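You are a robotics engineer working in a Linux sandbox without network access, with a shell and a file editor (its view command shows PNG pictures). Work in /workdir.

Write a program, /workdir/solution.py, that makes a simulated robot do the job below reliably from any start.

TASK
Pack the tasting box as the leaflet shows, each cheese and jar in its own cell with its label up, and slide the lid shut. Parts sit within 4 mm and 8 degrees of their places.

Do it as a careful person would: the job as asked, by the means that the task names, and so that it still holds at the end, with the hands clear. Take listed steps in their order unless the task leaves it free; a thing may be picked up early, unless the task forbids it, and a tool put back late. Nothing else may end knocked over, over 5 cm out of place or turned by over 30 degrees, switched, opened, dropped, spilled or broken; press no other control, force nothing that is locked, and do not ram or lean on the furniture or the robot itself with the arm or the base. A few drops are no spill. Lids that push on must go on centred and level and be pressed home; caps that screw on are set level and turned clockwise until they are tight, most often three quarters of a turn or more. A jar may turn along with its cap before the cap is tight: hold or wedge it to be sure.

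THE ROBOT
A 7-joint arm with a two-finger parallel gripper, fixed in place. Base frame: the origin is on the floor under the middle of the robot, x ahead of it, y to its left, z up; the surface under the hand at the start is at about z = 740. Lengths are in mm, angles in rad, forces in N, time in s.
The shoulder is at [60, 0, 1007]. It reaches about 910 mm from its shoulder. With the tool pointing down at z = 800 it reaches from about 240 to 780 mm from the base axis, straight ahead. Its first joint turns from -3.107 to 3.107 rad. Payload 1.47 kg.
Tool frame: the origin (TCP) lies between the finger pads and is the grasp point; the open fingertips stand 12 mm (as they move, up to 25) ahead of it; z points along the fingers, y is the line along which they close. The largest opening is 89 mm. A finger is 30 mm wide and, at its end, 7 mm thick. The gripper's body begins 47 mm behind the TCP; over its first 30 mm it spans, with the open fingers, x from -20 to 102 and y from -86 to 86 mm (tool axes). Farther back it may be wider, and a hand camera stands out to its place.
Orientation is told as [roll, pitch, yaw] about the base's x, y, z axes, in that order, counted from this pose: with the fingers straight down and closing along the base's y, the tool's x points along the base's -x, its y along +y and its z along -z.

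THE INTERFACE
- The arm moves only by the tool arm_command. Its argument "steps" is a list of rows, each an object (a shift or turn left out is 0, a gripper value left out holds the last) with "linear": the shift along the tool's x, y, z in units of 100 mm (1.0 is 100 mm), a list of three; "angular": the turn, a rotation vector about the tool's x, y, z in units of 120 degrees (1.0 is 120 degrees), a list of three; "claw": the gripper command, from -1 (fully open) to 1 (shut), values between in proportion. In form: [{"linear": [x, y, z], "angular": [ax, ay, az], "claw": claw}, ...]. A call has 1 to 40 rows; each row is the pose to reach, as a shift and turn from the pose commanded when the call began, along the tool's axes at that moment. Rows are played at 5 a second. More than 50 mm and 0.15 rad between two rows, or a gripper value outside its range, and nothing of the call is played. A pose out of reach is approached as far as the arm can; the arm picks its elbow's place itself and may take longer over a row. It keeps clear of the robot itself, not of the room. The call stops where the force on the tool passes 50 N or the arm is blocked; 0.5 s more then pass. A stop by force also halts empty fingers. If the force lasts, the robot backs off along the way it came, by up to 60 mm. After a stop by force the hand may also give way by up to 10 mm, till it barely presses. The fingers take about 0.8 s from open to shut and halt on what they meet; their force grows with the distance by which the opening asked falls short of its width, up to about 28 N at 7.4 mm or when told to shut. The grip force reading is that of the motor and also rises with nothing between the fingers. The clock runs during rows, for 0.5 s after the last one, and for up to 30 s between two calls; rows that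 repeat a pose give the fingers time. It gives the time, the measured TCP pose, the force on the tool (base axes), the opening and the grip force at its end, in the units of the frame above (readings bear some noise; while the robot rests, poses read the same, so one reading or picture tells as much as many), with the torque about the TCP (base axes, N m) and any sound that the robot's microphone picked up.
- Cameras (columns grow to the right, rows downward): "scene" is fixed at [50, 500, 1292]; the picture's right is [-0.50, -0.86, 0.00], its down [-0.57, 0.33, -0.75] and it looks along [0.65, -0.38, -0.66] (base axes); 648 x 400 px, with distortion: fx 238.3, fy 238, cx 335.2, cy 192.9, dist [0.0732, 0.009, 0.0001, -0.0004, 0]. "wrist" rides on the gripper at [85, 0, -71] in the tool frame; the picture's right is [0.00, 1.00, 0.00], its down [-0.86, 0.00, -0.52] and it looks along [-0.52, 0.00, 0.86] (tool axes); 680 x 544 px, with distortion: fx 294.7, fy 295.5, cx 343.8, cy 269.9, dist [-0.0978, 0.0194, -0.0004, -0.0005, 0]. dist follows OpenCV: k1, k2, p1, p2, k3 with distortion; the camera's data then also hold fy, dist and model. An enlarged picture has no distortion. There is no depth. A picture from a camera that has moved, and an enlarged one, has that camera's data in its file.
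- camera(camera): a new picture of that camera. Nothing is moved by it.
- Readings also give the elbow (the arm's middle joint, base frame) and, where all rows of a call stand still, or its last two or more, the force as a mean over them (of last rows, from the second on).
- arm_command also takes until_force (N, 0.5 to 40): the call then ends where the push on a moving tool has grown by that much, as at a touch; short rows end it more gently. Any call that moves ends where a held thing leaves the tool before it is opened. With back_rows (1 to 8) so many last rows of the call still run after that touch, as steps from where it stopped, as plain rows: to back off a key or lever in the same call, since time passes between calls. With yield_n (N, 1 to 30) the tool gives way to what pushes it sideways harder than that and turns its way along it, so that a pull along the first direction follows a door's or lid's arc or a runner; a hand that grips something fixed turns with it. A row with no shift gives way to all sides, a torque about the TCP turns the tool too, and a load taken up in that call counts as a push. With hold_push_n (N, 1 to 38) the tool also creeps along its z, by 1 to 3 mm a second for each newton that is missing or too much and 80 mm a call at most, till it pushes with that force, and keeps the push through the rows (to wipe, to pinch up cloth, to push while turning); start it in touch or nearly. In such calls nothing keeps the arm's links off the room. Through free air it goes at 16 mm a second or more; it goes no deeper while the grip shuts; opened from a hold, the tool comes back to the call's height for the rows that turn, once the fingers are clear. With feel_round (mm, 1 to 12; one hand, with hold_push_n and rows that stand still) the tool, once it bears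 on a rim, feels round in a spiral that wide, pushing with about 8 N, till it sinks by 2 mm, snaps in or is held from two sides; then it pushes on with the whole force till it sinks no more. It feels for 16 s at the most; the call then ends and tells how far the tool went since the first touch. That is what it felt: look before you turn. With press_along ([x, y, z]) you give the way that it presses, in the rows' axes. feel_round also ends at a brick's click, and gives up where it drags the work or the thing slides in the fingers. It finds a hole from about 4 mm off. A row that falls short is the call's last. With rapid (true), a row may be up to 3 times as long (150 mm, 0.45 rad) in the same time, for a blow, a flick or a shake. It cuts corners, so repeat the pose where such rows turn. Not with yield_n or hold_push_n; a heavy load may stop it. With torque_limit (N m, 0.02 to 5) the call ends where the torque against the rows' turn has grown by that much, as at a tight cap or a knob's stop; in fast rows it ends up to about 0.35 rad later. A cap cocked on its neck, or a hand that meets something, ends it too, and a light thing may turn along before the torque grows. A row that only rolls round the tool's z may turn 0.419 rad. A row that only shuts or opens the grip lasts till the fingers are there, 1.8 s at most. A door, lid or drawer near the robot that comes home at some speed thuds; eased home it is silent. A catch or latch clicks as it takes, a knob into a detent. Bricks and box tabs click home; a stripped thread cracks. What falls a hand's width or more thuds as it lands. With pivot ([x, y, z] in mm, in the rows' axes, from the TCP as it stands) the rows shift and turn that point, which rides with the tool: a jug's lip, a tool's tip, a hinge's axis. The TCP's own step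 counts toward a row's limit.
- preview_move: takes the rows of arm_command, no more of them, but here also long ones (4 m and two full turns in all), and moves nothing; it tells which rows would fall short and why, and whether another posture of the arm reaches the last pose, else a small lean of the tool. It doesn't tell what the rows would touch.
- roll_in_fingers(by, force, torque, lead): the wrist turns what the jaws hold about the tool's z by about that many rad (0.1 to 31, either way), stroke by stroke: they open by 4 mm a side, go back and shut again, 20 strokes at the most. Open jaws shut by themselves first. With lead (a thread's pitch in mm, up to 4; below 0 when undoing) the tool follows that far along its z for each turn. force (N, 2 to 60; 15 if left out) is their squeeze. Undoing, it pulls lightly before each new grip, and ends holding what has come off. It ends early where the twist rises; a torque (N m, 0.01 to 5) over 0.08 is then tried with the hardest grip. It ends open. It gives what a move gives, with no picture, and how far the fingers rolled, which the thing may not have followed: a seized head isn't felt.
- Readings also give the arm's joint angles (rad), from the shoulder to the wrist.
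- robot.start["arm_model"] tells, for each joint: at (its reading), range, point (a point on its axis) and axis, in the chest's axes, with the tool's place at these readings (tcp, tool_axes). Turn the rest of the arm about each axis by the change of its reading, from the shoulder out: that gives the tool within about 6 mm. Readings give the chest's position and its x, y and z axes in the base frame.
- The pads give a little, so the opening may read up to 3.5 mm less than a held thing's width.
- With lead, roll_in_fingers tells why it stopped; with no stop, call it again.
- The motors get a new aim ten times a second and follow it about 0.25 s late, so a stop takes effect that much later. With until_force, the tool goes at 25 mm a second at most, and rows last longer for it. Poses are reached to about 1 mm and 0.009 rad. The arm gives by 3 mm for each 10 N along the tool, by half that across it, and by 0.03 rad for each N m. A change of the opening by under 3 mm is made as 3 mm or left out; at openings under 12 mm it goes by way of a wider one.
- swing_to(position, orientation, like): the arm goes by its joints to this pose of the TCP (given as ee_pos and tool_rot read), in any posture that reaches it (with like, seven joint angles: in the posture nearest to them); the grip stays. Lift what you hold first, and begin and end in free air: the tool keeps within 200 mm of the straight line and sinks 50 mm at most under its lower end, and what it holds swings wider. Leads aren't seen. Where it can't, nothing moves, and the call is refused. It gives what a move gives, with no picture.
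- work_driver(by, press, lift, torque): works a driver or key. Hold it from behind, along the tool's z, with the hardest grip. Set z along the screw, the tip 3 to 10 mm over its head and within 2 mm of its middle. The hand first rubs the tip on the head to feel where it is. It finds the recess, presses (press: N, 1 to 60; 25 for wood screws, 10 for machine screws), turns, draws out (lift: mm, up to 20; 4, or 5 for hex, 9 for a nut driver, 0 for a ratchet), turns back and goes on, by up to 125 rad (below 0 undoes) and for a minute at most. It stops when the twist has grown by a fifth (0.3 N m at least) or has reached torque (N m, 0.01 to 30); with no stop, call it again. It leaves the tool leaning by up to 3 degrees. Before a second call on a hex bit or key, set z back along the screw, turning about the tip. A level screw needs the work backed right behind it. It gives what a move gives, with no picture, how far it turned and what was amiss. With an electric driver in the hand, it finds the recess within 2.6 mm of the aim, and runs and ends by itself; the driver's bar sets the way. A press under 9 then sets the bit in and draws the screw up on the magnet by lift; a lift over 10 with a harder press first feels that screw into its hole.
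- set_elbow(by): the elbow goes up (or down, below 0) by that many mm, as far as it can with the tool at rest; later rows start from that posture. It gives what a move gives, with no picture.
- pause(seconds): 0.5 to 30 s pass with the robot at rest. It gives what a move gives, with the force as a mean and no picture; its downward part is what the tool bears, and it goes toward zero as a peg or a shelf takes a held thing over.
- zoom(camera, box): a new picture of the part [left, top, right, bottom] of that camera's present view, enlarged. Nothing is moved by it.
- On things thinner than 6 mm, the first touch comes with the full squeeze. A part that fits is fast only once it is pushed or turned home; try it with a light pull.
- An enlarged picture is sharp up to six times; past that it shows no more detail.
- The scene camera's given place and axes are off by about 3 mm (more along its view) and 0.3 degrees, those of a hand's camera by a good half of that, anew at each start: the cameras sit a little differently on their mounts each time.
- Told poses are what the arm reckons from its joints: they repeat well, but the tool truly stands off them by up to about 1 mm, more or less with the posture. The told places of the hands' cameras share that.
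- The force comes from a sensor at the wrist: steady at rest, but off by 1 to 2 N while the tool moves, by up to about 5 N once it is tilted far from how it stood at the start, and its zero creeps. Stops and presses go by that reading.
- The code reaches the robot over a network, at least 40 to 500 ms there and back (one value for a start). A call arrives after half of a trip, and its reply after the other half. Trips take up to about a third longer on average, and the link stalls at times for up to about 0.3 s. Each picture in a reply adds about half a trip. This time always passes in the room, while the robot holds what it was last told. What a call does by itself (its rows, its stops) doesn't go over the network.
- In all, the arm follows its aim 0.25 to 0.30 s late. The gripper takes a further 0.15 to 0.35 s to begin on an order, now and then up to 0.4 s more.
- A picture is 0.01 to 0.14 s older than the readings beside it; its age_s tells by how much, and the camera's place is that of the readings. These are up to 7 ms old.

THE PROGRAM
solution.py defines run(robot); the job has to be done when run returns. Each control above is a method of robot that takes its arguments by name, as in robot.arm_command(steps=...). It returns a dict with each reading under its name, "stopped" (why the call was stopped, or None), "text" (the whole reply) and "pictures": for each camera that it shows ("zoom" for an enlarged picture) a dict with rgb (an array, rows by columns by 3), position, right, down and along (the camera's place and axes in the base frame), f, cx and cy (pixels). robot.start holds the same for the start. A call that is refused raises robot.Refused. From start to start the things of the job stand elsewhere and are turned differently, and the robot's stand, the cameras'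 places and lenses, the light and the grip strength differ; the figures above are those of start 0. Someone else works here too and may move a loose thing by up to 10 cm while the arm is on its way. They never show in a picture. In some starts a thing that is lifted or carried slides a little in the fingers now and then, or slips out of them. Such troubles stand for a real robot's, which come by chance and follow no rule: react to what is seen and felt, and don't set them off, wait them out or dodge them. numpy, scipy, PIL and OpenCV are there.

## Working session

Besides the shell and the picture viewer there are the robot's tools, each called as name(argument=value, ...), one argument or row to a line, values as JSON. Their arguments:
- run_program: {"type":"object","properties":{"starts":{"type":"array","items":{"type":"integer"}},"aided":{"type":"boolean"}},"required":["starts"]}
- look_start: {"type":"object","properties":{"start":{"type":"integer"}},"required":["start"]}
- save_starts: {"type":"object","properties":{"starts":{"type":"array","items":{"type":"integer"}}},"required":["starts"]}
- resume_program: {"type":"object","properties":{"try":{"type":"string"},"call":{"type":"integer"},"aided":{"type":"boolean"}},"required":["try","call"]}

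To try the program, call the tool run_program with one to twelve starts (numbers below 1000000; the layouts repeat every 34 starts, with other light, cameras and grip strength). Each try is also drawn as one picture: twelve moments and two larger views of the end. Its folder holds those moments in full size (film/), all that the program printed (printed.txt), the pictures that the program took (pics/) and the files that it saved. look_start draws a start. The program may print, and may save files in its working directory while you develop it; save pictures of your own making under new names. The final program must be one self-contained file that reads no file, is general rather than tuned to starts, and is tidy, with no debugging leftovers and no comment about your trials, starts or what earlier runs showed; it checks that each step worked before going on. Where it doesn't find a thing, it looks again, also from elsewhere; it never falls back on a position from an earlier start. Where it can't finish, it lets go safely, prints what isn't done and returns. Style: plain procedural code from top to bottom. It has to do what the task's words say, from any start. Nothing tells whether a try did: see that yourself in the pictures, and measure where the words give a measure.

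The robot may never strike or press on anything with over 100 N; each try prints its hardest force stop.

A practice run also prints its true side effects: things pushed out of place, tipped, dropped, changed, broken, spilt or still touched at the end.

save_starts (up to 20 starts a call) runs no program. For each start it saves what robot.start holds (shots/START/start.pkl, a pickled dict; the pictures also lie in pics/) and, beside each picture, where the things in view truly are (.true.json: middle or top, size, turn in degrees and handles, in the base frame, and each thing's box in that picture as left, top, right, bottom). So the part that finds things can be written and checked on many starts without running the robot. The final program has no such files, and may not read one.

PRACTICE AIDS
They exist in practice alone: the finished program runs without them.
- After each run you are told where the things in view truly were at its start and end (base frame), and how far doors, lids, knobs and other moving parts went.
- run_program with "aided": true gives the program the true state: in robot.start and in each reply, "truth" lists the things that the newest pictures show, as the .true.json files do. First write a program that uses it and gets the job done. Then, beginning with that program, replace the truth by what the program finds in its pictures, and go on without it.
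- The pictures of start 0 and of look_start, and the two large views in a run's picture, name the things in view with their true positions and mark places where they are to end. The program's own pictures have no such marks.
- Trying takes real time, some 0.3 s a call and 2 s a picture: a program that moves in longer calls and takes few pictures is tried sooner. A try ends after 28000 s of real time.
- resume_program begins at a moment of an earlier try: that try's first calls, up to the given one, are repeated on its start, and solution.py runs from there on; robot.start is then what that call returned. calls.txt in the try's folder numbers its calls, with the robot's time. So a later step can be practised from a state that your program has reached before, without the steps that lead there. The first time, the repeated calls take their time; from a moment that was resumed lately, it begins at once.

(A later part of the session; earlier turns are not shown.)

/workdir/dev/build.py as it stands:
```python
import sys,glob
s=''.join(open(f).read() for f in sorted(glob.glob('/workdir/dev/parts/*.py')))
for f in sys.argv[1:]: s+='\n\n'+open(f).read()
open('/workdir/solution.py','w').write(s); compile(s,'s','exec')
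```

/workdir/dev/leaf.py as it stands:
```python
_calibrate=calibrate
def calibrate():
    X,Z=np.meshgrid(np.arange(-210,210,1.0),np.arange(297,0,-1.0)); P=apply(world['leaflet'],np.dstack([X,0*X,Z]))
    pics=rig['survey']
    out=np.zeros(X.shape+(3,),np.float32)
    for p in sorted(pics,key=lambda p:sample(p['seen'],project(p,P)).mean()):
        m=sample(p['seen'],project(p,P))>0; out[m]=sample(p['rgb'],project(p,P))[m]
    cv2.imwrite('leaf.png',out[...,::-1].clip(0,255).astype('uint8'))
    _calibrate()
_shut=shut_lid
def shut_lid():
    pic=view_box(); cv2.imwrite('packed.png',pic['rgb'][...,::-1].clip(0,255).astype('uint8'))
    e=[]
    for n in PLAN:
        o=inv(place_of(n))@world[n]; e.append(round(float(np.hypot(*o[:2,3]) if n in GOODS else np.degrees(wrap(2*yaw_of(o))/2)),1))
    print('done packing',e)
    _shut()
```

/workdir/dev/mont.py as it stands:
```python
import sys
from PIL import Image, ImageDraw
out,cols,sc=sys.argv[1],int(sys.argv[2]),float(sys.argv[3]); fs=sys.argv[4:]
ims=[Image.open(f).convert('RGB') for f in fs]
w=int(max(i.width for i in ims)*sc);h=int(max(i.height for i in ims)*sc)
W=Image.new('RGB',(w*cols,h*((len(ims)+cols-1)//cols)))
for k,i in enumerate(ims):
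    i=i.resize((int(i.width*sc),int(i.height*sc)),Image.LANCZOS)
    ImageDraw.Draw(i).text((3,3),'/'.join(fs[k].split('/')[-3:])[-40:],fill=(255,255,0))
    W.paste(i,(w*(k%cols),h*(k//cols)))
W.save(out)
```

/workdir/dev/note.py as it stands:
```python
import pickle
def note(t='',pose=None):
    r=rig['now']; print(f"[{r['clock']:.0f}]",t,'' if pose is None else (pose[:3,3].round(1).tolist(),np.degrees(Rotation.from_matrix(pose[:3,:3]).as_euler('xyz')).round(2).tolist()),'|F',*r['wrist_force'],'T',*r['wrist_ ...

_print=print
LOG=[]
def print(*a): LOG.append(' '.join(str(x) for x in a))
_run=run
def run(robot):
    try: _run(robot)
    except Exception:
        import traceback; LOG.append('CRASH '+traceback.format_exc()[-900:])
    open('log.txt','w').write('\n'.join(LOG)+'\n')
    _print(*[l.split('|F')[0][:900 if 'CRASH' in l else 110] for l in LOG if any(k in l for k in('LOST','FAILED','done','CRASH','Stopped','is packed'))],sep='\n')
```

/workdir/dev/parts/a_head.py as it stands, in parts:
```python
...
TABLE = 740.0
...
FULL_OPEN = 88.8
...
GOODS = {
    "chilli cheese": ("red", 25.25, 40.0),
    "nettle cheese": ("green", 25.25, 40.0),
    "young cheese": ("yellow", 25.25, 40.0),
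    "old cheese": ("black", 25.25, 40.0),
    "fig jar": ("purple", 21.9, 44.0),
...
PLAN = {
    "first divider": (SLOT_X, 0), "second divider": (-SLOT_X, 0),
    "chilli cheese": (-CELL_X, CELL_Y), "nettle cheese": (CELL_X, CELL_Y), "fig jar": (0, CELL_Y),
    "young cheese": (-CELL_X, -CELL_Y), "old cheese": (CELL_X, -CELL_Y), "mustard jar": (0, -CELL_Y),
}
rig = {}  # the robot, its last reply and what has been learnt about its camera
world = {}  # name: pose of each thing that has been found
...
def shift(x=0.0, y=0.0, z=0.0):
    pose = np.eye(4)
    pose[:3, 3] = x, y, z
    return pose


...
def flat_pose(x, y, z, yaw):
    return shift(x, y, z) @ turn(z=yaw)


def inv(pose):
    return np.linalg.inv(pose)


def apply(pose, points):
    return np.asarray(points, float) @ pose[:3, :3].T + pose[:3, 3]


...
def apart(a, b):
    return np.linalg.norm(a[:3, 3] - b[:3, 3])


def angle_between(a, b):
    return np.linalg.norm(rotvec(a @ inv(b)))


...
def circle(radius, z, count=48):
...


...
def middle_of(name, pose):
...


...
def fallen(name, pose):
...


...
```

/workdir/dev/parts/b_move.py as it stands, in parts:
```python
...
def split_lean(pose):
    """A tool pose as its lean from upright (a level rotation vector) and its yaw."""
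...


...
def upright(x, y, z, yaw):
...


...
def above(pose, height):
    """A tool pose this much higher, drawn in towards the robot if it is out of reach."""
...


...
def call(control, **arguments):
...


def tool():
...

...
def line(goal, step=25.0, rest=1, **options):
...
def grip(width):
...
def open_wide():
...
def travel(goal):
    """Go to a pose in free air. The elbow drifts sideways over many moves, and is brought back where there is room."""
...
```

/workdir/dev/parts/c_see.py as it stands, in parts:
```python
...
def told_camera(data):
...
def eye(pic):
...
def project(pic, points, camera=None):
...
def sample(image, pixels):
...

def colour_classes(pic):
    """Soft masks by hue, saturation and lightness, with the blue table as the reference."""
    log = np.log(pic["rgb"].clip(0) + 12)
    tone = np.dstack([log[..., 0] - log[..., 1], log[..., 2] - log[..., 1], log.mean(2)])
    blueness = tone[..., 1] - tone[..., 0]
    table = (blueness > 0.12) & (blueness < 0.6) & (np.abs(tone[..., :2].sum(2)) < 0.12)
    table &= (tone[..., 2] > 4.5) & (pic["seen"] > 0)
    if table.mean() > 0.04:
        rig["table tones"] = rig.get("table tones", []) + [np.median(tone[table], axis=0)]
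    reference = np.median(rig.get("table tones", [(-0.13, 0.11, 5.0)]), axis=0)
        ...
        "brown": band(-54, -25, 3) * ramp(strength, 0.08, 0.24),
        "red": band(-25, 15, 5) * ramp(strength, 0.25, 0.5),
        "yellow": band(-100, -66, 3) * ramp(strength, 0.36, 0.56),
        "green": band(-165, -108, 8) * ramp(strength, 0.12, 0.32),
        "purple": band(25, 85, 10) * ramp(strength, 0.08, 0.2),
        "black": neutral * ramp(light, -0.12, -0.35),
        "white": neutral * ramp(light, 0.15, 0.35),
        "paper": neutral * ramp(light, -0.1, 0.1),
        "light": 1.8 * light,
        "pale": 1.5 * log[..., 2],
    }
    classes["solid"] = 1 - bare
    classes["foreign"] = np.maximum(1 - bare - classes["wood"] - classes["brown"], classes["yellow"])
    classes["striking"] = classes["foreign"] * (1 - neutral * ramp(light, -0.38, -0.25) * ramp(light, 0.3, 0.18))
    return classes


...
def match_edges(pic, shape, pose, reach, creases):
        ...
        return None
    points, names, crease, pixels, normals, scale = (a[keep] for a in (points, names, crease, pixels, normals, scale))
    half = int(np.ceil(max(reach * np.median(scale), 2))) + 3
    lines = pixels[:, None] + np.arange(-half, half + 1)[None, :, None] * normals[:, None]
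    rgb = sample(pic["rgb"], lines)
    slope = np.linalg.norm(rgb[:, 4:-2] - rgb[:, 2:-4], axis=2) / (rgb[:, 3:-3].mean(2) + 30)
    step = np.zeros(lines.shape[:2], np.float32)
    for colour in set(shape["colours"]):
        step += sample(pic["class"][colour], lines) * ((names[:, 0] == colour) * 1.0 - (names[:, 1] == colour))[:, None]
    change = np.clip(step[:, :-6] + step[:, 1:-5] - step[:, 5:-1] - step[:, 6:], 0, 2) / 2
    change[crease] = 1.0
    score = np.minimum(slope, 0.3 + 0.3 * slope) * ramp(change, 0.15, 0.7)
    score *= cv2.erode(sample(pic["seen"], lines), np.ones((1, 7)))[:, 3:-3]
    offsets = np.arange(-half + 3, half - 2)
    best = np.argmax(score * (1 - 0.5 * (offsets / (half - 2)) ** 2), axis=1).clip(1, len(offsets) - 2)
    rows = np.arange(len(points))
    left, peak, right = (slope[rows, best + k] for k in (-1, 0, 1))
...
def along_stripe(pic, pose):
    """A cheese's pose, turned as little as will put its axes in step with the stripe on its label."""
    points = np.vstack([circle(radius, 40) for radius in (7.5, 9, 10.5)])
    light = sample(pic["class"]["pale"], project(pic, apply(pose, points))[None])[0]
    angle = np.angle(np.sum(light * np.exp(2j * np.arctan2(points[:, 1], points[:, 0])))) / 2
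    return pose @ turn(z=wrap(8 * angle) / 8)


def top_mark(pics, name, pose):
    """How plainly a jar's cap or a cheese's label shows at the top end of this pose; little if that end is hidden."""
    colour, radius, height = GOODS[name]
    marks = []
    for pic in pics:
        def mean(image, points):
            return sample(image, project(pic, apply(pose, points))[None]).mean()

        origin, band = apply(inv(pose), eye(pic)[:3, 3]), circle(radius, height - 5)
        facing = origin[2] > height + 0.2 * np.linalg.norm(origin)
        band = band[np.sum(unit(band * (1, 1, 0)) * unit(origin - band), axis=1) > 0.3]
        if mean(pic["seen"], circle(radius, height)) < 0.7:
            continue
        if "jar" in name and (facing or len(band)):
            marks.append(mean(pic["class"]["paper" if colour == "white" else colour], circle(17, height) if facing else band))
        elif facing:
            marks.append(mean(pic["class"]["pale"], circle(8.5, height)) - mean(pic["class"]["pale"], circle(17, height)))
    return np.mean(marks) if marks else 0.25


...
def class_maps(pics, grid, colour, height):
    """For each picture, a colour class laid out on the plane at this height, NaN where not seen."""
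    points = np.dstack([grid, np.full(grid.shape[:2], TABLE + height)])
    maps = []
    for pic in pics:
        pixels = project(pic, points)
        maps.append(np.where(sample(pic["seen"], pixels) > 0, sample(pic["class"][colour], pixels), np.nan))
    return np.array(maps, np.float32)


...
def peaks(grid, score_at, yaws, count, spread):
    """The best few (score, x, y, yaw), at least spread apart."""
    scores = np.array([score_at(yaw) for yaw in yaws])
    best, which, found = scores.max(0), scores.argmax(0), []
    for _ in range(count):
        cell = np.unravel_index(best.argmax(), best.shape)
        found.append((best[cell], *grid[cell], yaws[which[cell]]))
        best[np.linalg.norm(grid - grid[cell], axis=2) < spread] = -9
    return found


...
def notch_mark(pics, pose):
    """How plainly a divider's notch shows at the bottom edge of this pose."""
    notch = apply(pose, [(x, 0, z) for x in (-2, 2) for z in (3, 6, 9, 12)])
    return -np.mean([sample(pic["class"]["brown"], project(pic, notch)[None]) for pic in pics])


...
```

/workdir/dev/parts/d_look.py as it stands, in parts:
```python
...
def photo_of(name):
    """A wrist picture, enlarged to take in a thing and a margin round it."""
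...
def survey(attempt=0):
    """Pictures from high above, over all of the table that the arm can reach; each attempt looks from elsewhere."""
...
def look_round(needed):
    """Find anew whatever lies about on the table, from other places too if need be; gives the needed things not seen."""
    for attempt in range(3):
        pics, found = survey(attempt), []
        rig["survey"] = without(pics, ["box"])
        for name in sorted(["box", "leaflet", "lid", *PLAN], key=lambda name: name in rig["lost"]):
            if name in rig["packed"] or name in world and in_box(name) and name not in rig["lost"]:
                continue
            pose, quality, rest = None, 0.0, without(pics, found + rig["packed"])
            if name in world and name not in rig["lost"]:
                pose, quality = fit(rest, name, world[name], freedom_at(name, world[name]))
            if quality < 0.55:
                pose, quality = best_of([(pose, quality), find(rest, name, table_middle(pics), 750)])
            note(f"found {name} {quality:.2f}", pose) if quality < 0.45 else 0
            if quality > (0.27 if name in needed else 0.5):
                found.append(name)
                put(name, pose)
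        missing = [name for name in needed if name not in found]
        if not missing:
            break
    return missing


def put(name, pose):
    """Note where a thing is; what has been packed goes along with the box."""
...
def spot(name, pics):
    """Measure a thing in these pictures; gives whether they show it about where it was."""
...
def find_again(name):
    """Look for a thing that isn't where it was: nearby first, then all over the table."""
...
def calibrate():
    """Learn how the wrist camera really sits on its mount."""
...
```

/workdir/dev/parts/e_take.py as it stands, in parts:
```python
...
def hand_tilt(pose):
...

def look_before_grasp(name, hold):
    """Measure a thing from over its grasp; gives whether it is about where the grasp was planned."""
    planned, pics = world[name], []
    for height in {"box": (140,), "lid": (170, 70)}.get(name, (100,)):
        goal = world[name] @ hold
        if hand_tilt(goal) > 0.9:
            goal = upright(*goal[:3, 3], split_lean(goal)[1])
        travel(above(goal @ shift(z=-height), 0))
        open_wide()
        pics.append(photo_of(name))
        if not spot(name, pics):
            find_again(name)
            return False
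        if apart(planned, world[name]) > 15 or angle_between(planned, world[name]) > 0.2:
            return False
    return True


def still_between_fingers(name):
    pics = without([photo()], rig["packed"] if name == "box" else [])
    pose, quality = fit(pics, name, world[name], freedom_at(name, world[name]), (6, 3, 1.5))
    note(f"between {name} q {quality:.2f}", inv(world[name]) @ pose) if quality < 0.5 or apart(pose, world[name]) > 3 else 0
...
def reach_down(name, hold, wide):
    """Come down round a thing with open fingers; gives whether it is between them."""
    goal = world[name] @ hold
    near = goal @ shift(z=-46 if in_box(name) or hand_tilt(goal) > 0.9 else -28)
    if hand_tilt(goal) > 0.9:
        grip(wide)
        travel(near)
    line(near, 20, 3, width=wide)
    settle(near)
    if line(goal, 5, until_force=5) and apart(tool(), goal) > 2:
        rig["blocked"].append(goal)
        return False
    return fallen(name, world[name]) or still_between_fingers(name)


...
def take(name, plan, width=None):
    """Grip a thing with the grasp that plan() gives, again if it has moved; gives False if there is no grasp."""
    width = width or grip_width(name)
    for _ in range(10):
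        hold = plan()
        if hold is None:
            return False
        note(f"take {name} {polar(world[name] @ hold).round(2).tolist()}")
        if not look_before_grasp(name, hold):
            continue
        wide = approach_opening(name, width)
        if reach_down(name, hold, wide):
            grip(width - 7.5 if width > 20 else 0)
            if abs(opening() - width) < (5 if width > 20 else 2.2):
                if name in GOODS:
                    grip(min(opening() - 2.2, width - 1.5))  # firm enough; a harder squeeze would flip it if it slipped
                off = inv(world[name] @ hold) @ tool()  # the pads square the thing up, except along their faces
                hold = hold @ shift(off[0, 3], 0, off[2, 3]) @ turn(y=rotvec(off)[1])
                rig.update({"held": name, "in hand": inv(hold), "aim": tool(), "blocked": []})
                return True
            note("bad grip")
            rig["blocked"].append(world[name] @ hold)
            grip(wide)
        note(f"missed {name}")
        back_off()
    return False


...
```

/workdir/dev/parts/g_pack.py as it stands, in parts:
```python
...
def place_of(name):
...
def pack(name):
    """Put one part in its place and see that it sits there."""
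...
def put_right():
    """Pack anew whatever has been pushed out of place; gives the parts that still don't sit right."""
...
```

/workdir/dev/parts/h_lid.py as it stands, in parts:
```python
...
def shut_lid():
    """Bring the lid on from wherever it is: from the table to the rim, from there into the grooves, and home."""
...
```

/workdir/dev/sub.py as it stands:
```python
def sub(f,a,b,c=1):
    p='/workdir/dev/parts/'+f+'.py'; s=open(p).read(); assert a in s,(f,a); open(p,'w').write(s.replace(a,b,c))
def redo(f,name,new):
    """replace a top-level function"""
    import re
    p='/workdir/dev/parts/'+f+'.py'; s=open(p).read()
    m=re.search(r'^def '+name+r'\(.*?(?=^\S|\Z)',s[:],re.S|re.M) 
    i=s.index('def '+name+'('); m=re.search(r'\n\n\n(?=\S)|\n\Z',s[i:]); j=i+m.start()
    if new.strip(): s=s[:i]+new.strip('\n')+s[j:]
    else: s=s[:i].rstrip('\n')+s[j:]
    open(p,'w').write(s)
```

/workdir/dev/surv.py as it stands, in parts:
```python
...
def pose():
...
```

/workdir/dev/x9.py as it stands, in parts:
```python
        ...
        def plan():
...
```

```bash
cd /workdir && cat > dev/e.py <<'EOF'
exec(open('/workdir/dev/sub.py').read())
sub('b_move','''def colour_classes(pic):
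    """Soft masks by hue''','''def shade(pic, colour, pixels):
    return sample(pic["class"][colour], pixels) / np.float32(50)


def colour_classes(pic):
    """Soft masks by hue''') if 'def colour_classes' in open('/workdir/dev/parts/b_move.py').read() else sub('c_see','''def colour_classes(pic):
    """Soft masks by hue, saturation and lightness, with the blue table as the reference."""''','''def shade(pic, colour, pixels):
    return sample(pic["class"][colour], pixels) / np.float32(50)


def colour_classes(pic):
    """Soft masks in fiftieths, by hue, saturation and lightness, with the blue table as the reference."""''')
sub('c_see','"light": 1.8 * light,','"light": 1.8 * light + 3.6,')
sub('c_see','"pale": 1.5 * log[..., 2],','"pale": 1.5 * log[..., 2] - 3.5,')
sub('c_see','''    return classes
''','''    return {colour: (50 * mask).round().clip(0, 255).astype(np.uint8) for colour, mask in classes.items()}
''')
sub('c_see','sample(pic["class"][colour], lines)','shade(pic, colour, lines)')
sub('c_see','sample(pic["class"]["pale"], project(pic, apply(pose, points))[None])[0]','shade(pic, "pale", project(pic, apply(pose, points))[None])[0]')
sub('c_see','sample(pic["class"][colour], pixels), np.nan','shade(pic, colour, pixels), np.nan')
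sub('c_see','sample(pic["class"]["brown"], project(pic, notch)[None])','shade(pic, "brown", project(pic, notch)[None])')
sub('c_see','''        def mean(image, points):
            return sample(image, project(pic, apply(pose, points))[None]).mean()

''','''        def mean(kind, points):
            return shade(pic, kind, project(pic, apply(pose, points))[None]).mean()

''')
sub('c_see','if mean(pic["seen"], circle(radius, height)) < 0.7:','if sample(pic["seen"], project(pic, apply(pose, circle(radius, height)))[None]).mean() < 0.7:')
sub('c_see','mean(pic["class"]["paper" if colour == "white" else colour], ','mean("paper" if colour == "white" else colour, ')
sub('c_see','mean(pic["class"]["pale"], circle(8.5, height)) - mean(pic["class"]["pale"], circle(17, height))','mean("pale", circle(8.5, height)) - mean("pale", circle(17, height))')
sub('c_see','''    scores = np.array([score_at(yaw) for yaw in yaws])
    best, which, found = scores.max(0), scores.argmax(0), []
    for _ in range(count):
        cell = np.unravel_index(best.argmax(), best.shape)
        found.append((best[cell], *grid[cell], yaws[which[cell]]))
''','''    best, best_yaw, found = np.full(grid.shape[:2], -9.0), np.zeros(grid.shape[:2]), []
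    for yaw in yaws:
        score = score_at(yaw)
        best_yaw[score > best] = yaw
        best = np.maximum(best, score)
    for _ in range(count):
        cell = np.unravel_index(best.argmax(), best.shape)
        found.append((best[cell], *grid[cell], best_yaw[cell]))
''')
sub('d_look','''        pics, found = survey(attempt), []
''','''        pics = rest = rig["survey"] = None
        pics, found = survey(attempt), []
''') if 0 else 0
redo('e_take','look_before_grasp','''def look_before_grasp(name, hold):
    """Measure a thing from over its grasp; gives whether it is about where the grasp was planned."""
    planned, pics = world[name], []
    for height in {"box": (140,), "lid": (170, 70)}.get(name, (100,)):
        goal = world[name] @ hold
        if hand_tilt(goal) > 0.9:
            goal = upright(*goal[:3, 3], split_lean(goal)[1])
        view = above(goal @ shift(z=-height), 0)
        travel(view)
        open_wide()
        pics.append(photo_of(name))
        if not spot(name, pics):
            find_again(name)
            if not lies_as(name, planned):
                return False
            put(name, shift(*middle_of(name, world[name]) - middle_of(name, planned)) @ planned)
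            travel(view)  # it is there, and only shows badly from here
        if apart(planned, world[name]) > 15 or angle_between(planned, world[name]) > 0.2:
            return False
    return True
''')
sub('e_take','''def look_before_grasp(''','''def lies_as(name, pose):
    """Whether a thing lies as in this pose, but for the spin of a round one."""
    turned = np.linalg.norm(pose[:3, 2] - world[name][:3, 2]) if name in GOODS else angle_between(pose, world[name])
    return np.linalg.norm(middle_of(name, pose) - middle_of(name, world[name])) < 4 and turned < 0.1


def look_before_grasp(''')
sub('e_take','''        return False
    return fallen(name, world[name]) or still_between_fingers(name)
''','''        return False
    return True
''')
sub('e_take','''    """Come down round a thing with open fingers; gives whether it is between them."""''','''    """Come down round a thing with open fingers; gives whether they got there."""''')
sub('e_take','''    for _ in range(10):
        hold = plan()''','''    for attempt in range(10):
        hold = plan()''')
sub('e_take','''        if reach_down(name, hold, wide):
''','''        if reach_down(name, hold, wide) and (attempt > 2 or fallen(name, world[name]) or still_between_fingers(name)):
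''')
EOF
python3 dev/e.py && python3 dev/t12.py
```

```text
import 101 MB 0.6
survey 5 228 MB 1.1
box 0.736 [322.16 138.12 739.98] 231 MB 3.7
leaflet 0.356 [537.99  28.31 739.99] 231 MB 9.1
lid 0.695 [ 380.18 -149.06  755.55] 231 MB 12.2
first divider 0.446 [475.28 410.79 746.  ] 231 MB 14.6
second divider 0.401 [509.02 461.64 746.  ] 231 MB 16.9
chilli cheese 0.556 [250.03 534.88 739.99] 231 MB 17.3
nettle cheese 0.514 [348.37 414.35 739.99] 231 MB 17.5
fig jar 0.630 [366.62 331.21 740.  ] 231 MB 17.7
young cheese 0.938 [255.86 319.5  740.  ] 231 MB 18.0
old cheese 0.472 [342.79 590.36 740.  ] 231 MB 18.3
mustard jar 0.657 [419.22 587.34 740.  ] 231 MB 18.6
second 297 MB 19.0
0.5100069013112492
box 297 MB 21.1
0.42948717948717946
leaflet 298 MB 25.6
0.5664556962025317
lid 298 MB 28.6
```

```bash
cd /workdir; cat > dev/x18.py <<'EOF'
# resume with some parts packed and one lost
def _run(robot):
    rig.update(robot=robot,now=robot.start,held=None, packed=[], lost=set(), blocked=[],jams=0); rig["lens"]=call("camera",camera="wrist")["pictures"]["wrist"]
    rig.update({"aim": tool(), "mount": inv(tool()) @ told_camera(rig["lens"]), "mount error": np.eye(4)})
    line(above(tool(),TABLE+300-tool()[2,3]),25); grip(FULL_OPEN)
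    world['box']=flat_pose(*BOX)
    for n in PACKED: world[n]=place_of(n); rig['packed'].append(n)
    if LOST: world[LOST[0]]=shift(*LOST[1:],TABLE); rig['packed'].append(LOST[0])
    look_round(['box','leaflet','lid'])
    if LOST: rig['packed'].remove(LOST[0])
    calibrate()
    if LOST: find_again(LOST[0])
    try:
        for n in PLAN:
            if n not in PACKED: pack(n)
        print('done amiss',put_right()); shut_lid(); print('done')
    except RuntimeError as e: print('Stopped',e)
EOF
cat > dev/x18a.py <<'EOF'
BOX=(467,100,740,np.radians(-167)); PACKED=list(PLAN)[:6]; LOST=('old cheese',393,139)
EOF
grep -E "^[0-9]+ (39[5-9]|40[0-9])\." runs/051_start68/calls.txt; python3 dev/build.py dev/note.py dev/x18.py dev/x18a.py
```

```text
213 396.1 s arm_command
214 399.8 s arm_command
215 404.1 s arm_command
216 405.9 s arm_command
217 406.2 s camera
```

resume_program(
  try="runs/051_start68",
  call=216,
)

```text
start 68: the program ran to its end; ended at 888 s after 244 calls; force stops 0; side effects: none; picture: runs/052_start68/film.png
truly, at the start (base frame, mm): open tasting box middle [465.0, 102.0, 773.0], turned -167.0 degrees; cross divider middle [491.0, 323.0, 761.0], turned -101.0 degrees; cross divider middle [480.0, 264.0, 761.0], turned -101.0 degrees; baby chilli cheese middle [400.0, 516.0, 760.0], turned 21.0 degrees; mini fig jam jar middle [303.0, 162.0, 762.0], turned -14.0 degrees; baby nettle cheese middle [293.0, 36.0, 760.0], turned 125.0 degrees; baby young cheese middle [288.0, 364.0, 760.0], turned -113.0 degrees; mini mustard jar middle [543.0, 440.0, 762.0], turned -76.0 degrees; baby old cheese middle [352.0, 240.0, 760.0], turned -173.0 degrees; sliding box lid middle [455.0, -87.0, 749.0], turned 172.0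 degrees; divider block middle [485.0, 293.0, 748.0], turned -101.0 degrees
truly, at the end (base frame, mm): open tasting box middle [448.0, 98.0, 773.0], turned 154.0 degrees; sliding box lid middle [445.0, 99.0, 803.0], turned 154.0 degrees; divider block middle [485.0, 293.0, 748.0], turned -101.0 degrees; leaflet middle [745.0, 131.0, 873.0], turned -87.0 degrees; lid rest middle [300.0, -190.0, 747.0], turned -90.0 degrees
done amiss []
done
```

```bash
cd /workdir && python3 dev/build.py dev/note.py dev/leaf.py && python3 dev/mont.py dev/m.png 6 0.6 runs/051_*/leaf.png
```

```text
(no output)
```

View /workdir/dev/m.png

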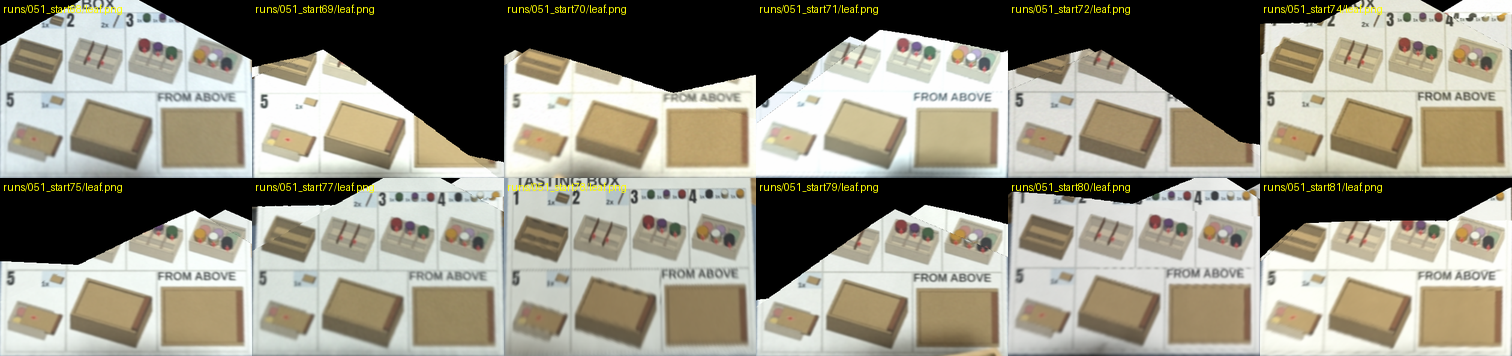

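run_program(
  starts=[78,82,83,84,85,86,87,88,89,90,91,92],
)

```text
start 78: the program ran to its end; ended at 553 s after 309 calls; force stops 0; side effects: none; picture: runs/053_start78/film.png
truly, at the start (base frame, mm): open tasting box middle [321.0, 140.0, 773.0], turned -111.0 degrees; cross divider middle [511.0, 468.0, 761.0], turned -125.0 degrees; cross divider middle [476.0, 419.0, 761.0], turned -125.0 degrees; baby chilli cheese middle [249.0, 538.0, 760.0], turned -146.0 degrees; mini fig jam jar middle [367.0, 331.0, 762.0], turned 3.0 degrees; baby nettle cheese middle [347.0, 417.0, 760.0], turned 70.0 degrees; baby young cheese middle [254.0, 321.0, 760.0], turned -64.0 degrees; mini mustard jar middle [419.0, 589.0, 762.0], turned -46.0 degrees; baby old cheese middle [342.0, 593.0, 760.0], turned -174.0 degrees; sliding box lid middle [378.0, -146.0, 763.0], turned 88.0 degrees; divider block middle [493.0, 444.0, 748.0], turned -125.0 degrees
truly, at the end (base frame, mm): open tasting box middle [322.0, 139.0, 773.0], turned -101.0 degrees; sliding box lid middle [322.0, 136.0, 803.0], turned -101.0 degrees; leaflet middle [627.0, 62.0, 873.0], turned -70.0 degrees; lid rest middle [337.0, -124.0, 747.0], turned -105.0 degrees; divider block middle [493.0, 444.0, 748.0], turned -125.0 degrees
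done packing [-0.1, 0.3, 1.7, 1.3, 0.1, 0.6, 0.9, 0.6]
The box is packed and shut.

start 82: the program ran to its end; ended at 631 s after 327 calls; force stops 0; side effects: none; picture: runs/053_start82/film.png
truly, at the start (base frame, mm): open tasting box middle [558.0, 108.0, 773.0], turned -89.0 degrees; cross divider middle [641.0, 357.0, 761.0], turned -84.0 degrees; cross divider middle [647.0, 298.0, 761.0], turned -84.0 degrees; baby chilli cheese middle [490.0, 298.0, 760.0], turned 177.0 degrees; mini fig jam jar middle [703.0, 178.0, 762.0], turned 75.0 degrees; baby nettle cheese middle [636.0, 450.0, 760.0], turned -145.0 degrees; baby young cheese middle [403.0, 87.0, 760.0], turned 146.0 degrees; mini mustard jar middle [425.0, 200.0, 762.0], turned 115.0 degrees; baby old cheese middle [395.0, 303.0, 760.0], turned -87.0 degrees; sliding box lid middle [582.0, -117.0, 749.0], turned 94.0 degrees
truly, at the end (base frame, mm): open tasting box middle [560.0, 109.0, 773.0], turned -89.0 degrees; sliding box lid middle [561.0, 105.0, 803.0], turned -89.0 degrees; divider block middle [644.0, 326.0, 748.0], turned -84.0 degrees; leaflet middle [904.0, 79.0, 873.0], turned -90.0 degrees; lid rest middle [450.0, -190.0, 747.0], turned -90.0 degrees
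done packing [0.2, 0.4, 2.2, 0.4, 0.6, 1.1, 1.3, 0.7]
The box is packed and shut.

start 83: the program ran to its end; ended at 520 s after 252 calls; force stops 0; side effects: none; picture: runs/053_start83/film.png
truly, at the start (base frame, mm): open tasting box middle [566.0, -40.0, 773.0], turned 5.0 degrees; cross divider middle [681.0, 334.0, 761.0], turned -104.0 degrees; cross divider middle [666.0, 276.0, 761.0], turned -104.0 degrees; baby chilli cheese middle [715.0, 460.0, 760.0], turned 67.0 degrees; mini fig jam jar middle [521.0, 132.0, 762.0], turned -13.0 degrees; baby nettle cheese middle [633.0, 133.0, 760.0], turned 170.0 degrees; baby young cheese middle [555.0, 219.0, 760.0], turned -167.0 degrees; mini mustard jar middle [420.0, 523.0, 762.0], turned -17.0 degrees; baby old cheese middle [430.0, 324.0, 760.0], turned -60.0 degrees; sliding box lid middle [568.0, -321.0, 757.0], turned -126.0 degrees; divider block middle [674.0, 305.0, 748.0], turned -104.0 degrees
truly, at the end (base frame, mm): open tasting box middle [568.0, -41.0, 773.0], turned 5.0 degrees; cross divider middle [599.0, -38.0, 760.0], turned -175.0 degrees; cross divider middle [536.0, -43.0, 760.0], turned -167.0 degrees; baby chilli cheese middle [502.0, -14.0, 765.0], turned -18.0 degrees; mini fig jam jar middle [565.0, -10.0, 767.0], turned -119.0 degrees; baby nettle cheese middle [626.0, -5.0, 765.0], turned -153.0 degrees; baby young cheese middle [503.0, -75.0, 765.0], turned -147.0 degrees; mini mustard jar middle [420.0, 523.0, 762.0], turned -17.0 degrees; baby old cheese middle [430.0, 324.0, 760.0], turned -60.0 degrees; sliding box lid middle [568.0, -321.0, 757.0], turned -126.0 degrees
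[133] LOST second divider ([665.1, 270.0, 804.9], [0.0, 0.11, 75.58]) 
[420] LOST young cheese ([554.9, 219.4, 797.9], [-0.06, -0.15, 12.77]) 
[471] LOST young cheese ([507.5, -77.5, 822.2], [0.0, -0.0, 26.58]) 
Stopped: there is no way to grip the young cheese.
Not done: the young cheese is not in its place; the old cheese is not in its place; the mustard jar is not in

start 84: the program ran to its end; ended at 695 s after 377 calls; force stops 0; side effects: none; picture: runs/053_start84/film.png
truly, at the start (base frame, mm): open tasting box middle [471.0, 263.0, 773.0], turned -90.0 degrees; cross divider middle [586.0, 526.0, 761.0], turned -89.0 degrees; cross divider middle [587.0, 466.0, 761.0], turned -89.0 degrees; baby chilli cheese middle [311.0, 638.0, 760.0], turned 116.0 degrees; mini fig jam jar middle [639.0, 392.0, 762.0], turned -171.0 degrees; baby nettle cheese middle [397.0, 656.0, 760.0], turned -106.0 degrees; baby young cheese middle [302.0, 302.0, 760.0], turned 73.0 degrees; mini mustard jar middle [340.0, 535.0, 762.0], turned -50.0 degrees; baby old cheese middle [356.0, 449.0, 760.0], turned 174.0 degrees; sliding box lid middle [463.0, 36.0, 758.0], turned -35.0 degrees; divider block middle [586.0, 496.0, 748.0], turned -89.0 degrees
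truly, at the end (base frame, mm): open tasting box middle [473.0, 264.0, 773.0], turned -90.0 degrees; sliding box lid middle [472.0, 261.0, 803.0], turned -90.0 degrees; divider block middle [586.0, 494.0, 748.0], turned -89.0 degrees; leaflet middle [794.0, 365.0, 873.0], turned -93.0 degrees; lid rest middle [329.0, -12.0, 747.0], turned -110.0 degrees
[122] LOST second divider ([586.9, 465.1, 804.3], [-0.0, 0.11, 90.66]) 
done packing [-0.0, 0.1, 0.7, 0.7, 0.5, 1.5, 1.1, 1.0]
[593] LOST lid ([476.1, 217.3, 822.5], [0.11, 0.0, -82.29]) 
The box is packed and shut.

start 85: the program ran to its end; ended at 620 s after 365 calls; force stops 0; side effects: none; picture: runs/053_start85/film.png
truly, at the start (base frame, mm): open tasting box middle [540.0, 91.0, 773.0], turned 141.0 degrees; cross divider middle [680.0, 445.0, 761.0], turned -95.0 degrees; cross divider middle [675.0, 386.0, 761.0], turned -95.0 degrees; baby chilli cheese middle [406.0, 558.0, 760.0], turned 176.0 degrees; mini fig jam jar middle [579.0, 285.0, 762.0], turned 91.0 degrees; baby nettle cheese middle [493.0, 486.0, 760.0], turned 20.0 degrees; baby young cheese middle [676.0, 279.0, 760.0], turned 61.0 degrees; mini mustard jar middle [492.0, 574.0, 762.0], turned -18.0 degrees; baby old cheese middle [449.0, 284.0, 760.0], turned -95.0 degrees; sliding box lid middle [592.0, -222.0, 758.0], turned 61.0 degrees; divider block middle [677.0, 416.0, 748.0], turned -95.0 degrees
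truly, at the end (base frame, mm): open tasting box middle [540.0, 92.0, 773.0], turned 142.0 degrees; sliding box lid middle [538.0, 94.0, 803.0], turned 142.0 degrees; lid rest middle [526.0, -151.0, 747.0], turned -127.0 degrees; leaflet middle [892.0, 248.0, 873.0], turned -91.0 degrees; divider block middle [677.0, 416.0, 748.0], turned -95.0 degrees
[174] LOST chilli cheese ([356.9, 476.8, 798.1], [0.22, -0.22, -4.61]) 
[214] LOST chilli cheese ([359.3, 519.5, 798.7], [0.02, -0.26, -1.18]) 
done packing [-0.1, 0.1, 0.6, 1.4, 0.3, 0.5, 0.3, 1.3]
The box is packed and shut.

start 86: the program ran to its end; ended at 515 s after 291 calls; force stops 0; side effects: none; picture: runs/053_start86/film.png
truly, at the start (base frame, mm): open tasting box middle [473.0, 126.0, 773.0], turned 95.0 degrees; cross divider middle [537.0, 424.0, 761.0], turned -99.0 degrees; cross divider middle [528.0, 365.0, 761.0], turned -99.0 degrees; baby chilli cheese middle [322.0, 383.0, 760.0], turned -78.0 degrees; mini fig jam jar middle [345.0, 72.0, 762.0], turned 44.0 degrees; baby nettle cheese middle [417.0, 575.0, 760.0], turned 15.0 degrees; baby young cheese middle [312.0, 299.0, 760.0], turned 11.0 degrees; mini mustard jar middle [291.0, 530.0, 762.0], turned -95.0 degrees; baby old cheese middle [536.0, 286.0, 760.0], turned -93.0 degrees; sliding box lid middle [464.0, -145.0, 758.0], turned -63.0 degrees; divider block middle [533.0, 395.0, 748.0], turned -99.0 degrees
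truly, at the end (base frame, mm): open tasting box middle [475.0, 126.0, 773.0], turned 95.0 degrees; sliding box lid middle [475.0, 129.0, 803.0], turned 95.0 degrees; leaflet middle [746.0, 76.0, 873.0], turned -92.0 degrees; divider block middle [533.0, 395.0, 748.0], turned -99.0 degrees; lid rest middle [360.0, -134.0, 747.0], turned -113.0 degrees
done packing [0.6, -0.3, 0.2, 1.7, 0.6, 0.6, 0.2, 0.5]
The box is packed and shut.

start 87: the program ran to its end; ended at 70 s after 15 calls; force stops 0; side effects: none; picture: runs/053_start87/film.png
truly, at the start (base frame, mm): open tasting box middle [479.0, -8.0, 773.0], turned -91.0 degrees; cross divider middle [375.0, 369.0, 761.0], turned -71.0 degrees; cross divider middle [395.0, 312.0, 761.0], turned -71.0 degrees; baby chilli cheese middle [238.0, 340.0, 760.0], turned -3.0 degrees; mini fig jam jar middle [305.0, 108.0, 762.0], turned 62.0 degrees; baby nettle cheese middle [418.0, 174.0, 760.0], turned 117.0 degrees; baby young cheese middle [520.0, 458.0, 760.0], turned 164.0 degrees; mini mustard jar middle [455.0, 588.0, 762.0], turned 71.0 degrees; baby old cheese middle [272.0, 21.0, 760.0], turned -51.0 degrees; sliding box lid middle [318.0, -263.0, 762.0], turned -127.0 degrees; divider block middle [385.0, 341.0, 748.0], turned -71.0 degrees; leaflet middle [715.0, 43.0, 873.0], turned -98.0 degrees
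truly, at the end (base frame, mm): open tasting box middle [479.0, -8.0, 773.0], turned -91.0 degrees; cross divider middle [375.0, 369.0, 761.0], turned -71.0 degrees; cross divider middle [395.0, 312.0, 761.0], turned -71.0 degrees; baby chilli cheese middle [238.0, 340.0, 760.0], turned -3.0 degrees; mini fig jam jar middle [305.0, 108.0, 762.0], turned 62.0 degrees; baby nettle cheese middle [418.0, 174.0, 760.0], turned 117.0 degrees; baby young cheese middle [520.0, 458.0, 760.0], turned 164.0 degrees; mini mustard jar middle [455.0, 588.0, 762.0], turned 71.0 degrees; baby old cheese middle [272.0, 21.0, 760.0], turned -51.0 degrees; sliding box lid middle [318.0, -263.0, 762.0], turned -127.0 degrees
Stopped: not to be seen: lid.
Not done: the first divider is not in its place; the second divider is not in its place; the chilli cheese is

start 88: the program ran to its end; ended at 738 s after 353 calls; force stops 0; side effects: none; picture: runs/053_start88/film.png
truly, at the start (base frame, mm): open tasting box middle [587.0, 115.0, 773.0], turned -2.0 degrees; cross divider middle [492.0, 326.0, 761.0], turned -66.0 degrees; cross divider middle [516.0, 271.0, 761.0], turned -66.0 degrees; baby chilli cheese middle [460.0, 561.0, 760.0], turned -82.0 degrees; mini fig jam jar middle [659.0, 296.0, 762.0], turned -118.0 degrees; baby nettle cheese middle [647.0, 564.0, 760.0], turned 13.0 degrees; baby young cheese middle [375.0, 19.0, 760.0], turned 158.0 degrees; mini mustard jar middle [405.0, 628.0, 762.0], turned 91.0 degrees; baby old cheese middle [395.0, 154.0, 760.0], turned 135.0 degrees; sliding box lid middle [502.0, -159.0, 763.0], turned -154.0 degrees; lid rest middle [487.0, -130.0, 747.0], turned -119.0 degrees
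truly, at the end (base frame, mm): open tasting box middle [586.0, 115.0, 773.0], turned -73.0 degrees; sliding box lid middle [588.0, 112.0, 803.0], turned -73.0 degrees; leaflet middle [845.0, 217.0, 873.0], turned -87.0 degrees; divider block middle [504.0, 299.0, 748.0], turned -66.0 degrees; lid rest middle [487.0, -130.0, 747.0], turned -119.0 degrees
done packing [-0.2, -0.0, 0.7, 1.2, 1.3, 0.4, 1.4, 1.2]
The box is packed and shut.

start 89: the program ran to its end; ended at 831 s after 419 calls; force stops 0; side effects: none; picture: runs/053_start89/film.png
truly, at the start (base frame, mm): open tasting box middle [560.0, 252.0, 773.0], turned -167.0 degrees; cross divider middle [591.0, 517.0, 761.0], turned -99.0 degrees; cross divider middle [581.0, 458.0, 761.0], turned -99.0 degrees; baby chilli cheese middle [411.0, 558.0, 760.0], turned 47.0 degrees; mini fig jam jar middle [349.0, 636.0, 762.0], turned -99.0 degrees; baby nettle cheese middle [474.0, 661.0, 760.0], turned 50.0 degrees; baby young cheese middle [458.0, 446.0, 760.0], turned 57.0 degrees; mini mustard jar middle [561.0, 606.0, 762.0], turned 137.0 degrees; baby old cheese middle [370.0, 370.0, 760.0], turned -3.0 degrees; sliding box lid middle [566.0, -19.0, 761.0], turned -79.0 degrees; lid rest middle [491.0, -14.0, 747.0], turned -106.0 degrees
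truly, at the end (base frame, mm): open tasting box middle [561.0, 252.0, 773.0], turned -167.0 degrees; sliding box lid middle [558.0, 252.0, 803.0], turned -166.0 degrees; leaflet middle [810.0, 225.0, 873.0], turned -83.0 degrees; divider block middle [586.0, 488.0, 748.0], turned -99.0 degrees; lid rest middle [491.0, -14.0, 747.0], turned -106.0 degrees
[339] LOST fig jar ([349.2, 636.6, 798.4], [-0.12, -0.19, -0.23]) 
[475] LOST old cheese ([370.8, 369.8, 797.6], [-0.17, -0.11, -3.29]) 
done packing [-0.3, -0.2, 1.5, 0.3, 0.5, 0.5, 1.4, 1.5]
The box is packed and shut.

start 90: the program ran to its end; ended at 534 s after 280 calls; force stops 0; side effects: none; picture: runs/053_start90/film.png
truly, at the start (base frame, mm): open tasting box middle [544.0, 112.0, 773.0], turned 177.0 degrees; cross divider middle [609.0, 354.0, 761.0], turned -96.0 degrees; cross divider middle [603.0, 294.0, 761.0], turned -96.0 degrees; baby chilli cheese middle [256.0, 152.0, 760.0], turned 62.0 degrees; mini fig jam jar middle [576.0, 439.0, 762.0], turned -141.0 degrees; baby nettle cheese middle [372.0, 449.0, 760.0], turned -44.0 degrees; baby young cheese middle [336.0, 546.0, 760.0], turned 124.0 degrees; mini mustard jar middle [386.0, 365.0, 762.0], turned 62.0 degrees; baby old cheese middle [348.0, 201.0, 760.0], turned 169.0 degrees; sliding box lid middle [434.0, -127.0, 763.0], turned -179.0 degrees; divider block middle [606.0, 324.0, 748.0], turned -96.0 degrees
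truly, at the end (base frame, mm): open tasting box middle [545.0, 115.0, 773.0], turned 177.0 degrees; sliding box lid middle [542.0, 115.0, 803.0], turned 176.0 degrees; leaflet middle [808.0, 133.0, 873.0], turned -89.0 degrees; divider block middle [606.0, 324.0, 748.0], turned -96.0 degrees; lid rest middle [406.0, -180.0, 747.0], turned -93.0 degrees
done packing [-0.0, -0.3, 1.6, 1.2, 1.3, 0.5, 1.4, 0.5]
The box is packed and shut.

start 91: the program ran to its end; ended at 621 s after 302 calls; force stops 0; side effects: none; picture: runs/053_start91/film.png
truly, at the start (base frame, mm): open tasting box middle [496.0, 40.0, 773.0], turned -74.0 degrees; cross divider middle [540.0, 371.0, 761.0], turned -105.0 degrees; cross divider middle [525.0, 313.0, 761.0], turned -105.0 degrees; baby chilli cheese middle [446.0, 559.0, 760.0], turned 157.0 degrees; mini fig jam jar middle [563.0, 498.0, 762.0], turned 156.0 degrees; baby nettle cheese middle [545.0, 206.0, 760.0], turned -102.0 degrees; baby young cheese middle [258.0, 72.0, 760.0], turned 119.0 degrees; mini mustard jar middle [275.0, 406.0, 762.0], turned 122.0 degrees; baby old cheese middle [332.0, 279.0, 760.0], turned 10.0 degrees; sliding box lid middle [282.0, -123.0, 761.0], turned 103.0 degrees; divider block middle [532.0, 342.0, 748.0], turned -105.0 degrees
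truly, at the end (base frame, mm): open tasting box middle [496.0, 42.0, 773.0], turned -74.0 degrees; sliding box lid middle [498.0, 38.0, 803.0], turned -74.0 degrees; leaflet middle [732.0, 156.0, 873.0], turned -96.0 degrees; lid rest middle [347.0, -193.0, 747.0], turned -70.0 degrees; divider block middle [532.0, 342.0, 748.0], turned -105.0 degrees
done packing [-0.2, -0.2, 1.0, 0.2, 1.1, 1.4, 0.5, 0.1]
The box is packed and shut.

start 92: the program ran to its end; ended at 781 s after 366 calls; force stops 0; side effects: none; picture: runs/053_start92/film.png
truly, at the start (base frame, mm): open tasting box middle [546.0, 108.0, 773.0], turned -1.0 degrees; cross divider middle [565.0, 375.0, 761.0], turned -110.0 degrees; cross divider middle [545.0, 319.0, 761.0], turned -110.0 degrees; baby chilli cheese middle [362.0, 599.0, 760.0], turned -110.0 degrees; mini fig jam jar middle [351.0, 504.0, 762.0], turned 18.0 degrees; baby nettle cheese middle [404.0, 250.0, 760.0], turned -172.0 degrees; baby young cheese middle [303.0, 304.0, 760.0], turned -127.0 degrees; mini mustard jar middle [684.0, 472.0, 762.0], turned 82.0 degrees; baby old cheese middle [371.0, 131.0, 760.0], turned 40.0 degrees; sliding box lid middle [346.0, -27.0, 765.0], turned 96.0 degrees; divider block middle [555.0, 347.0, 748.0], turned -110.0 degrees; lid rest middle [370.0, -76.0, 747.0], turned -75.0 degrees; leaflet middle [803.0, 91.0, 873.0], turned -89.0 degrees
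truly, at the end (base frame, mm): open tasting box middle [544.0, 141.0, 773.0], turned -81.0 degrees; sliding box lid middle [544.0, 138.0, 803.0], turned -81.0 degrees; leaflet middle [803.0, 91.0, 873.0], turned -89.0 degrees; divider block middle [555.0, 347.0, 748.0], turned -110.0 degrees; lid rest middle [370.0, -76.0, 747.0], turned -75.0 degrees
done packing [-0.3, -0.1, 0.8, 1.0, 0.6, 0.6, 1.7, 0.5]
The box is packed and shut.
```

```bash
cd /workdir; grep -n "" runs/053_start83/log.txt | sed -n '/\[4[5-9]/,$p' | cut -d'|' -f1 | cut -c1-150 | head -30; cat runs/053_start87/log.txt | cut -d'|' -f1; python3 dev/mont.py dev/m.png 4 0.55 $(ls runs/053_start87/pics/*wrist.png | tail -n +2) $(ls runs/053_start83/pics/*.png | tail -9 | head -2)
```

```text
34:[357] take fig jar [478.51, 0.28, 796.96, 0.06, 0.0, -0.0]  
35:[391] goods down ([-0.0, -0.7, 0.2], [0.19, -0.17, -109.45]) 
36:[395] sits fig jar q 0.93 ([-0.1, -1.2, 0.0], [-0.0, 0.0, -109.5]) 
37:[395] take young cheese [549.95, 0.42, 791.1, -0.02, 0.0, 0.0]  
38:[404] take young cheese [549.64, 0.42, 791.1, 0.2, 0.0, 0.0]  
39:[420] stop stopped in row 6: the held thing left the tool; the commanded pose is now the measured one  
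40:[420] LOST young cheese ([554.9, 219.4, 797.9], [-0.06, -0.15, 12.77]) 
41:[443] nearby young cheese q 0.93 ([555.4, 219.0, 740.0], [-0.0, 0.0, 0.0]) 
42:[443] take young cheese [550.63, 0.42, 791.07, -0.02, 0.0, -0.0]  
43:[449] take young cheese [550.36, 0.42, 791.07, 0.2, 0.0, -0.0]  
44:[471] stop stopped in row 26: the held thing left the tool; the commanded pose is now the measured one  
45:[471] LOST young cheese ([507.5, -77.5, 822.2], [0.0, -0.0, 26.58]) 
46:[490] any way [506. -78. 768.] standing 0.93 leaning 0.92 lying 0.93  
47:[490] nearby young cheese q 0.93 ([503.5, -75.7, 745.0], [-0.0, -0.0, 0.0]) 
48:[495] sits young cheese q 0.83 ([-3.9, 2.7, 0.0], [0.0, -0.0, -4.48]) 
49:Stopped: there is no way to grip the young cheese.
50:Not done: the young cheese is not in its place; the old cheese is not in its place; the mustard jar is not in its place; the lid is not shut.
[13] found lid 0.00  
[39] found lid 0.00  
[39] found second divider 0.43 ([395.5, 310.1, 746.0], [-0.0, -0.0, 108.7]) 
[54] found lid 0.25 ([673.0, -137.8, 741.9], [7.82, -0.54, -98.44]) 
Stopped: not to be seen: lid.
Not done: the first divider is not in its place; the second divider is not in its place; the chilli cheese is not in its place; the nettle cheese is not in its place; the fig jar is not in its place; the young cheese is not in its place; the old cheese is not in its place; the mustard jar is not in its place; the lid is not shut.
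```

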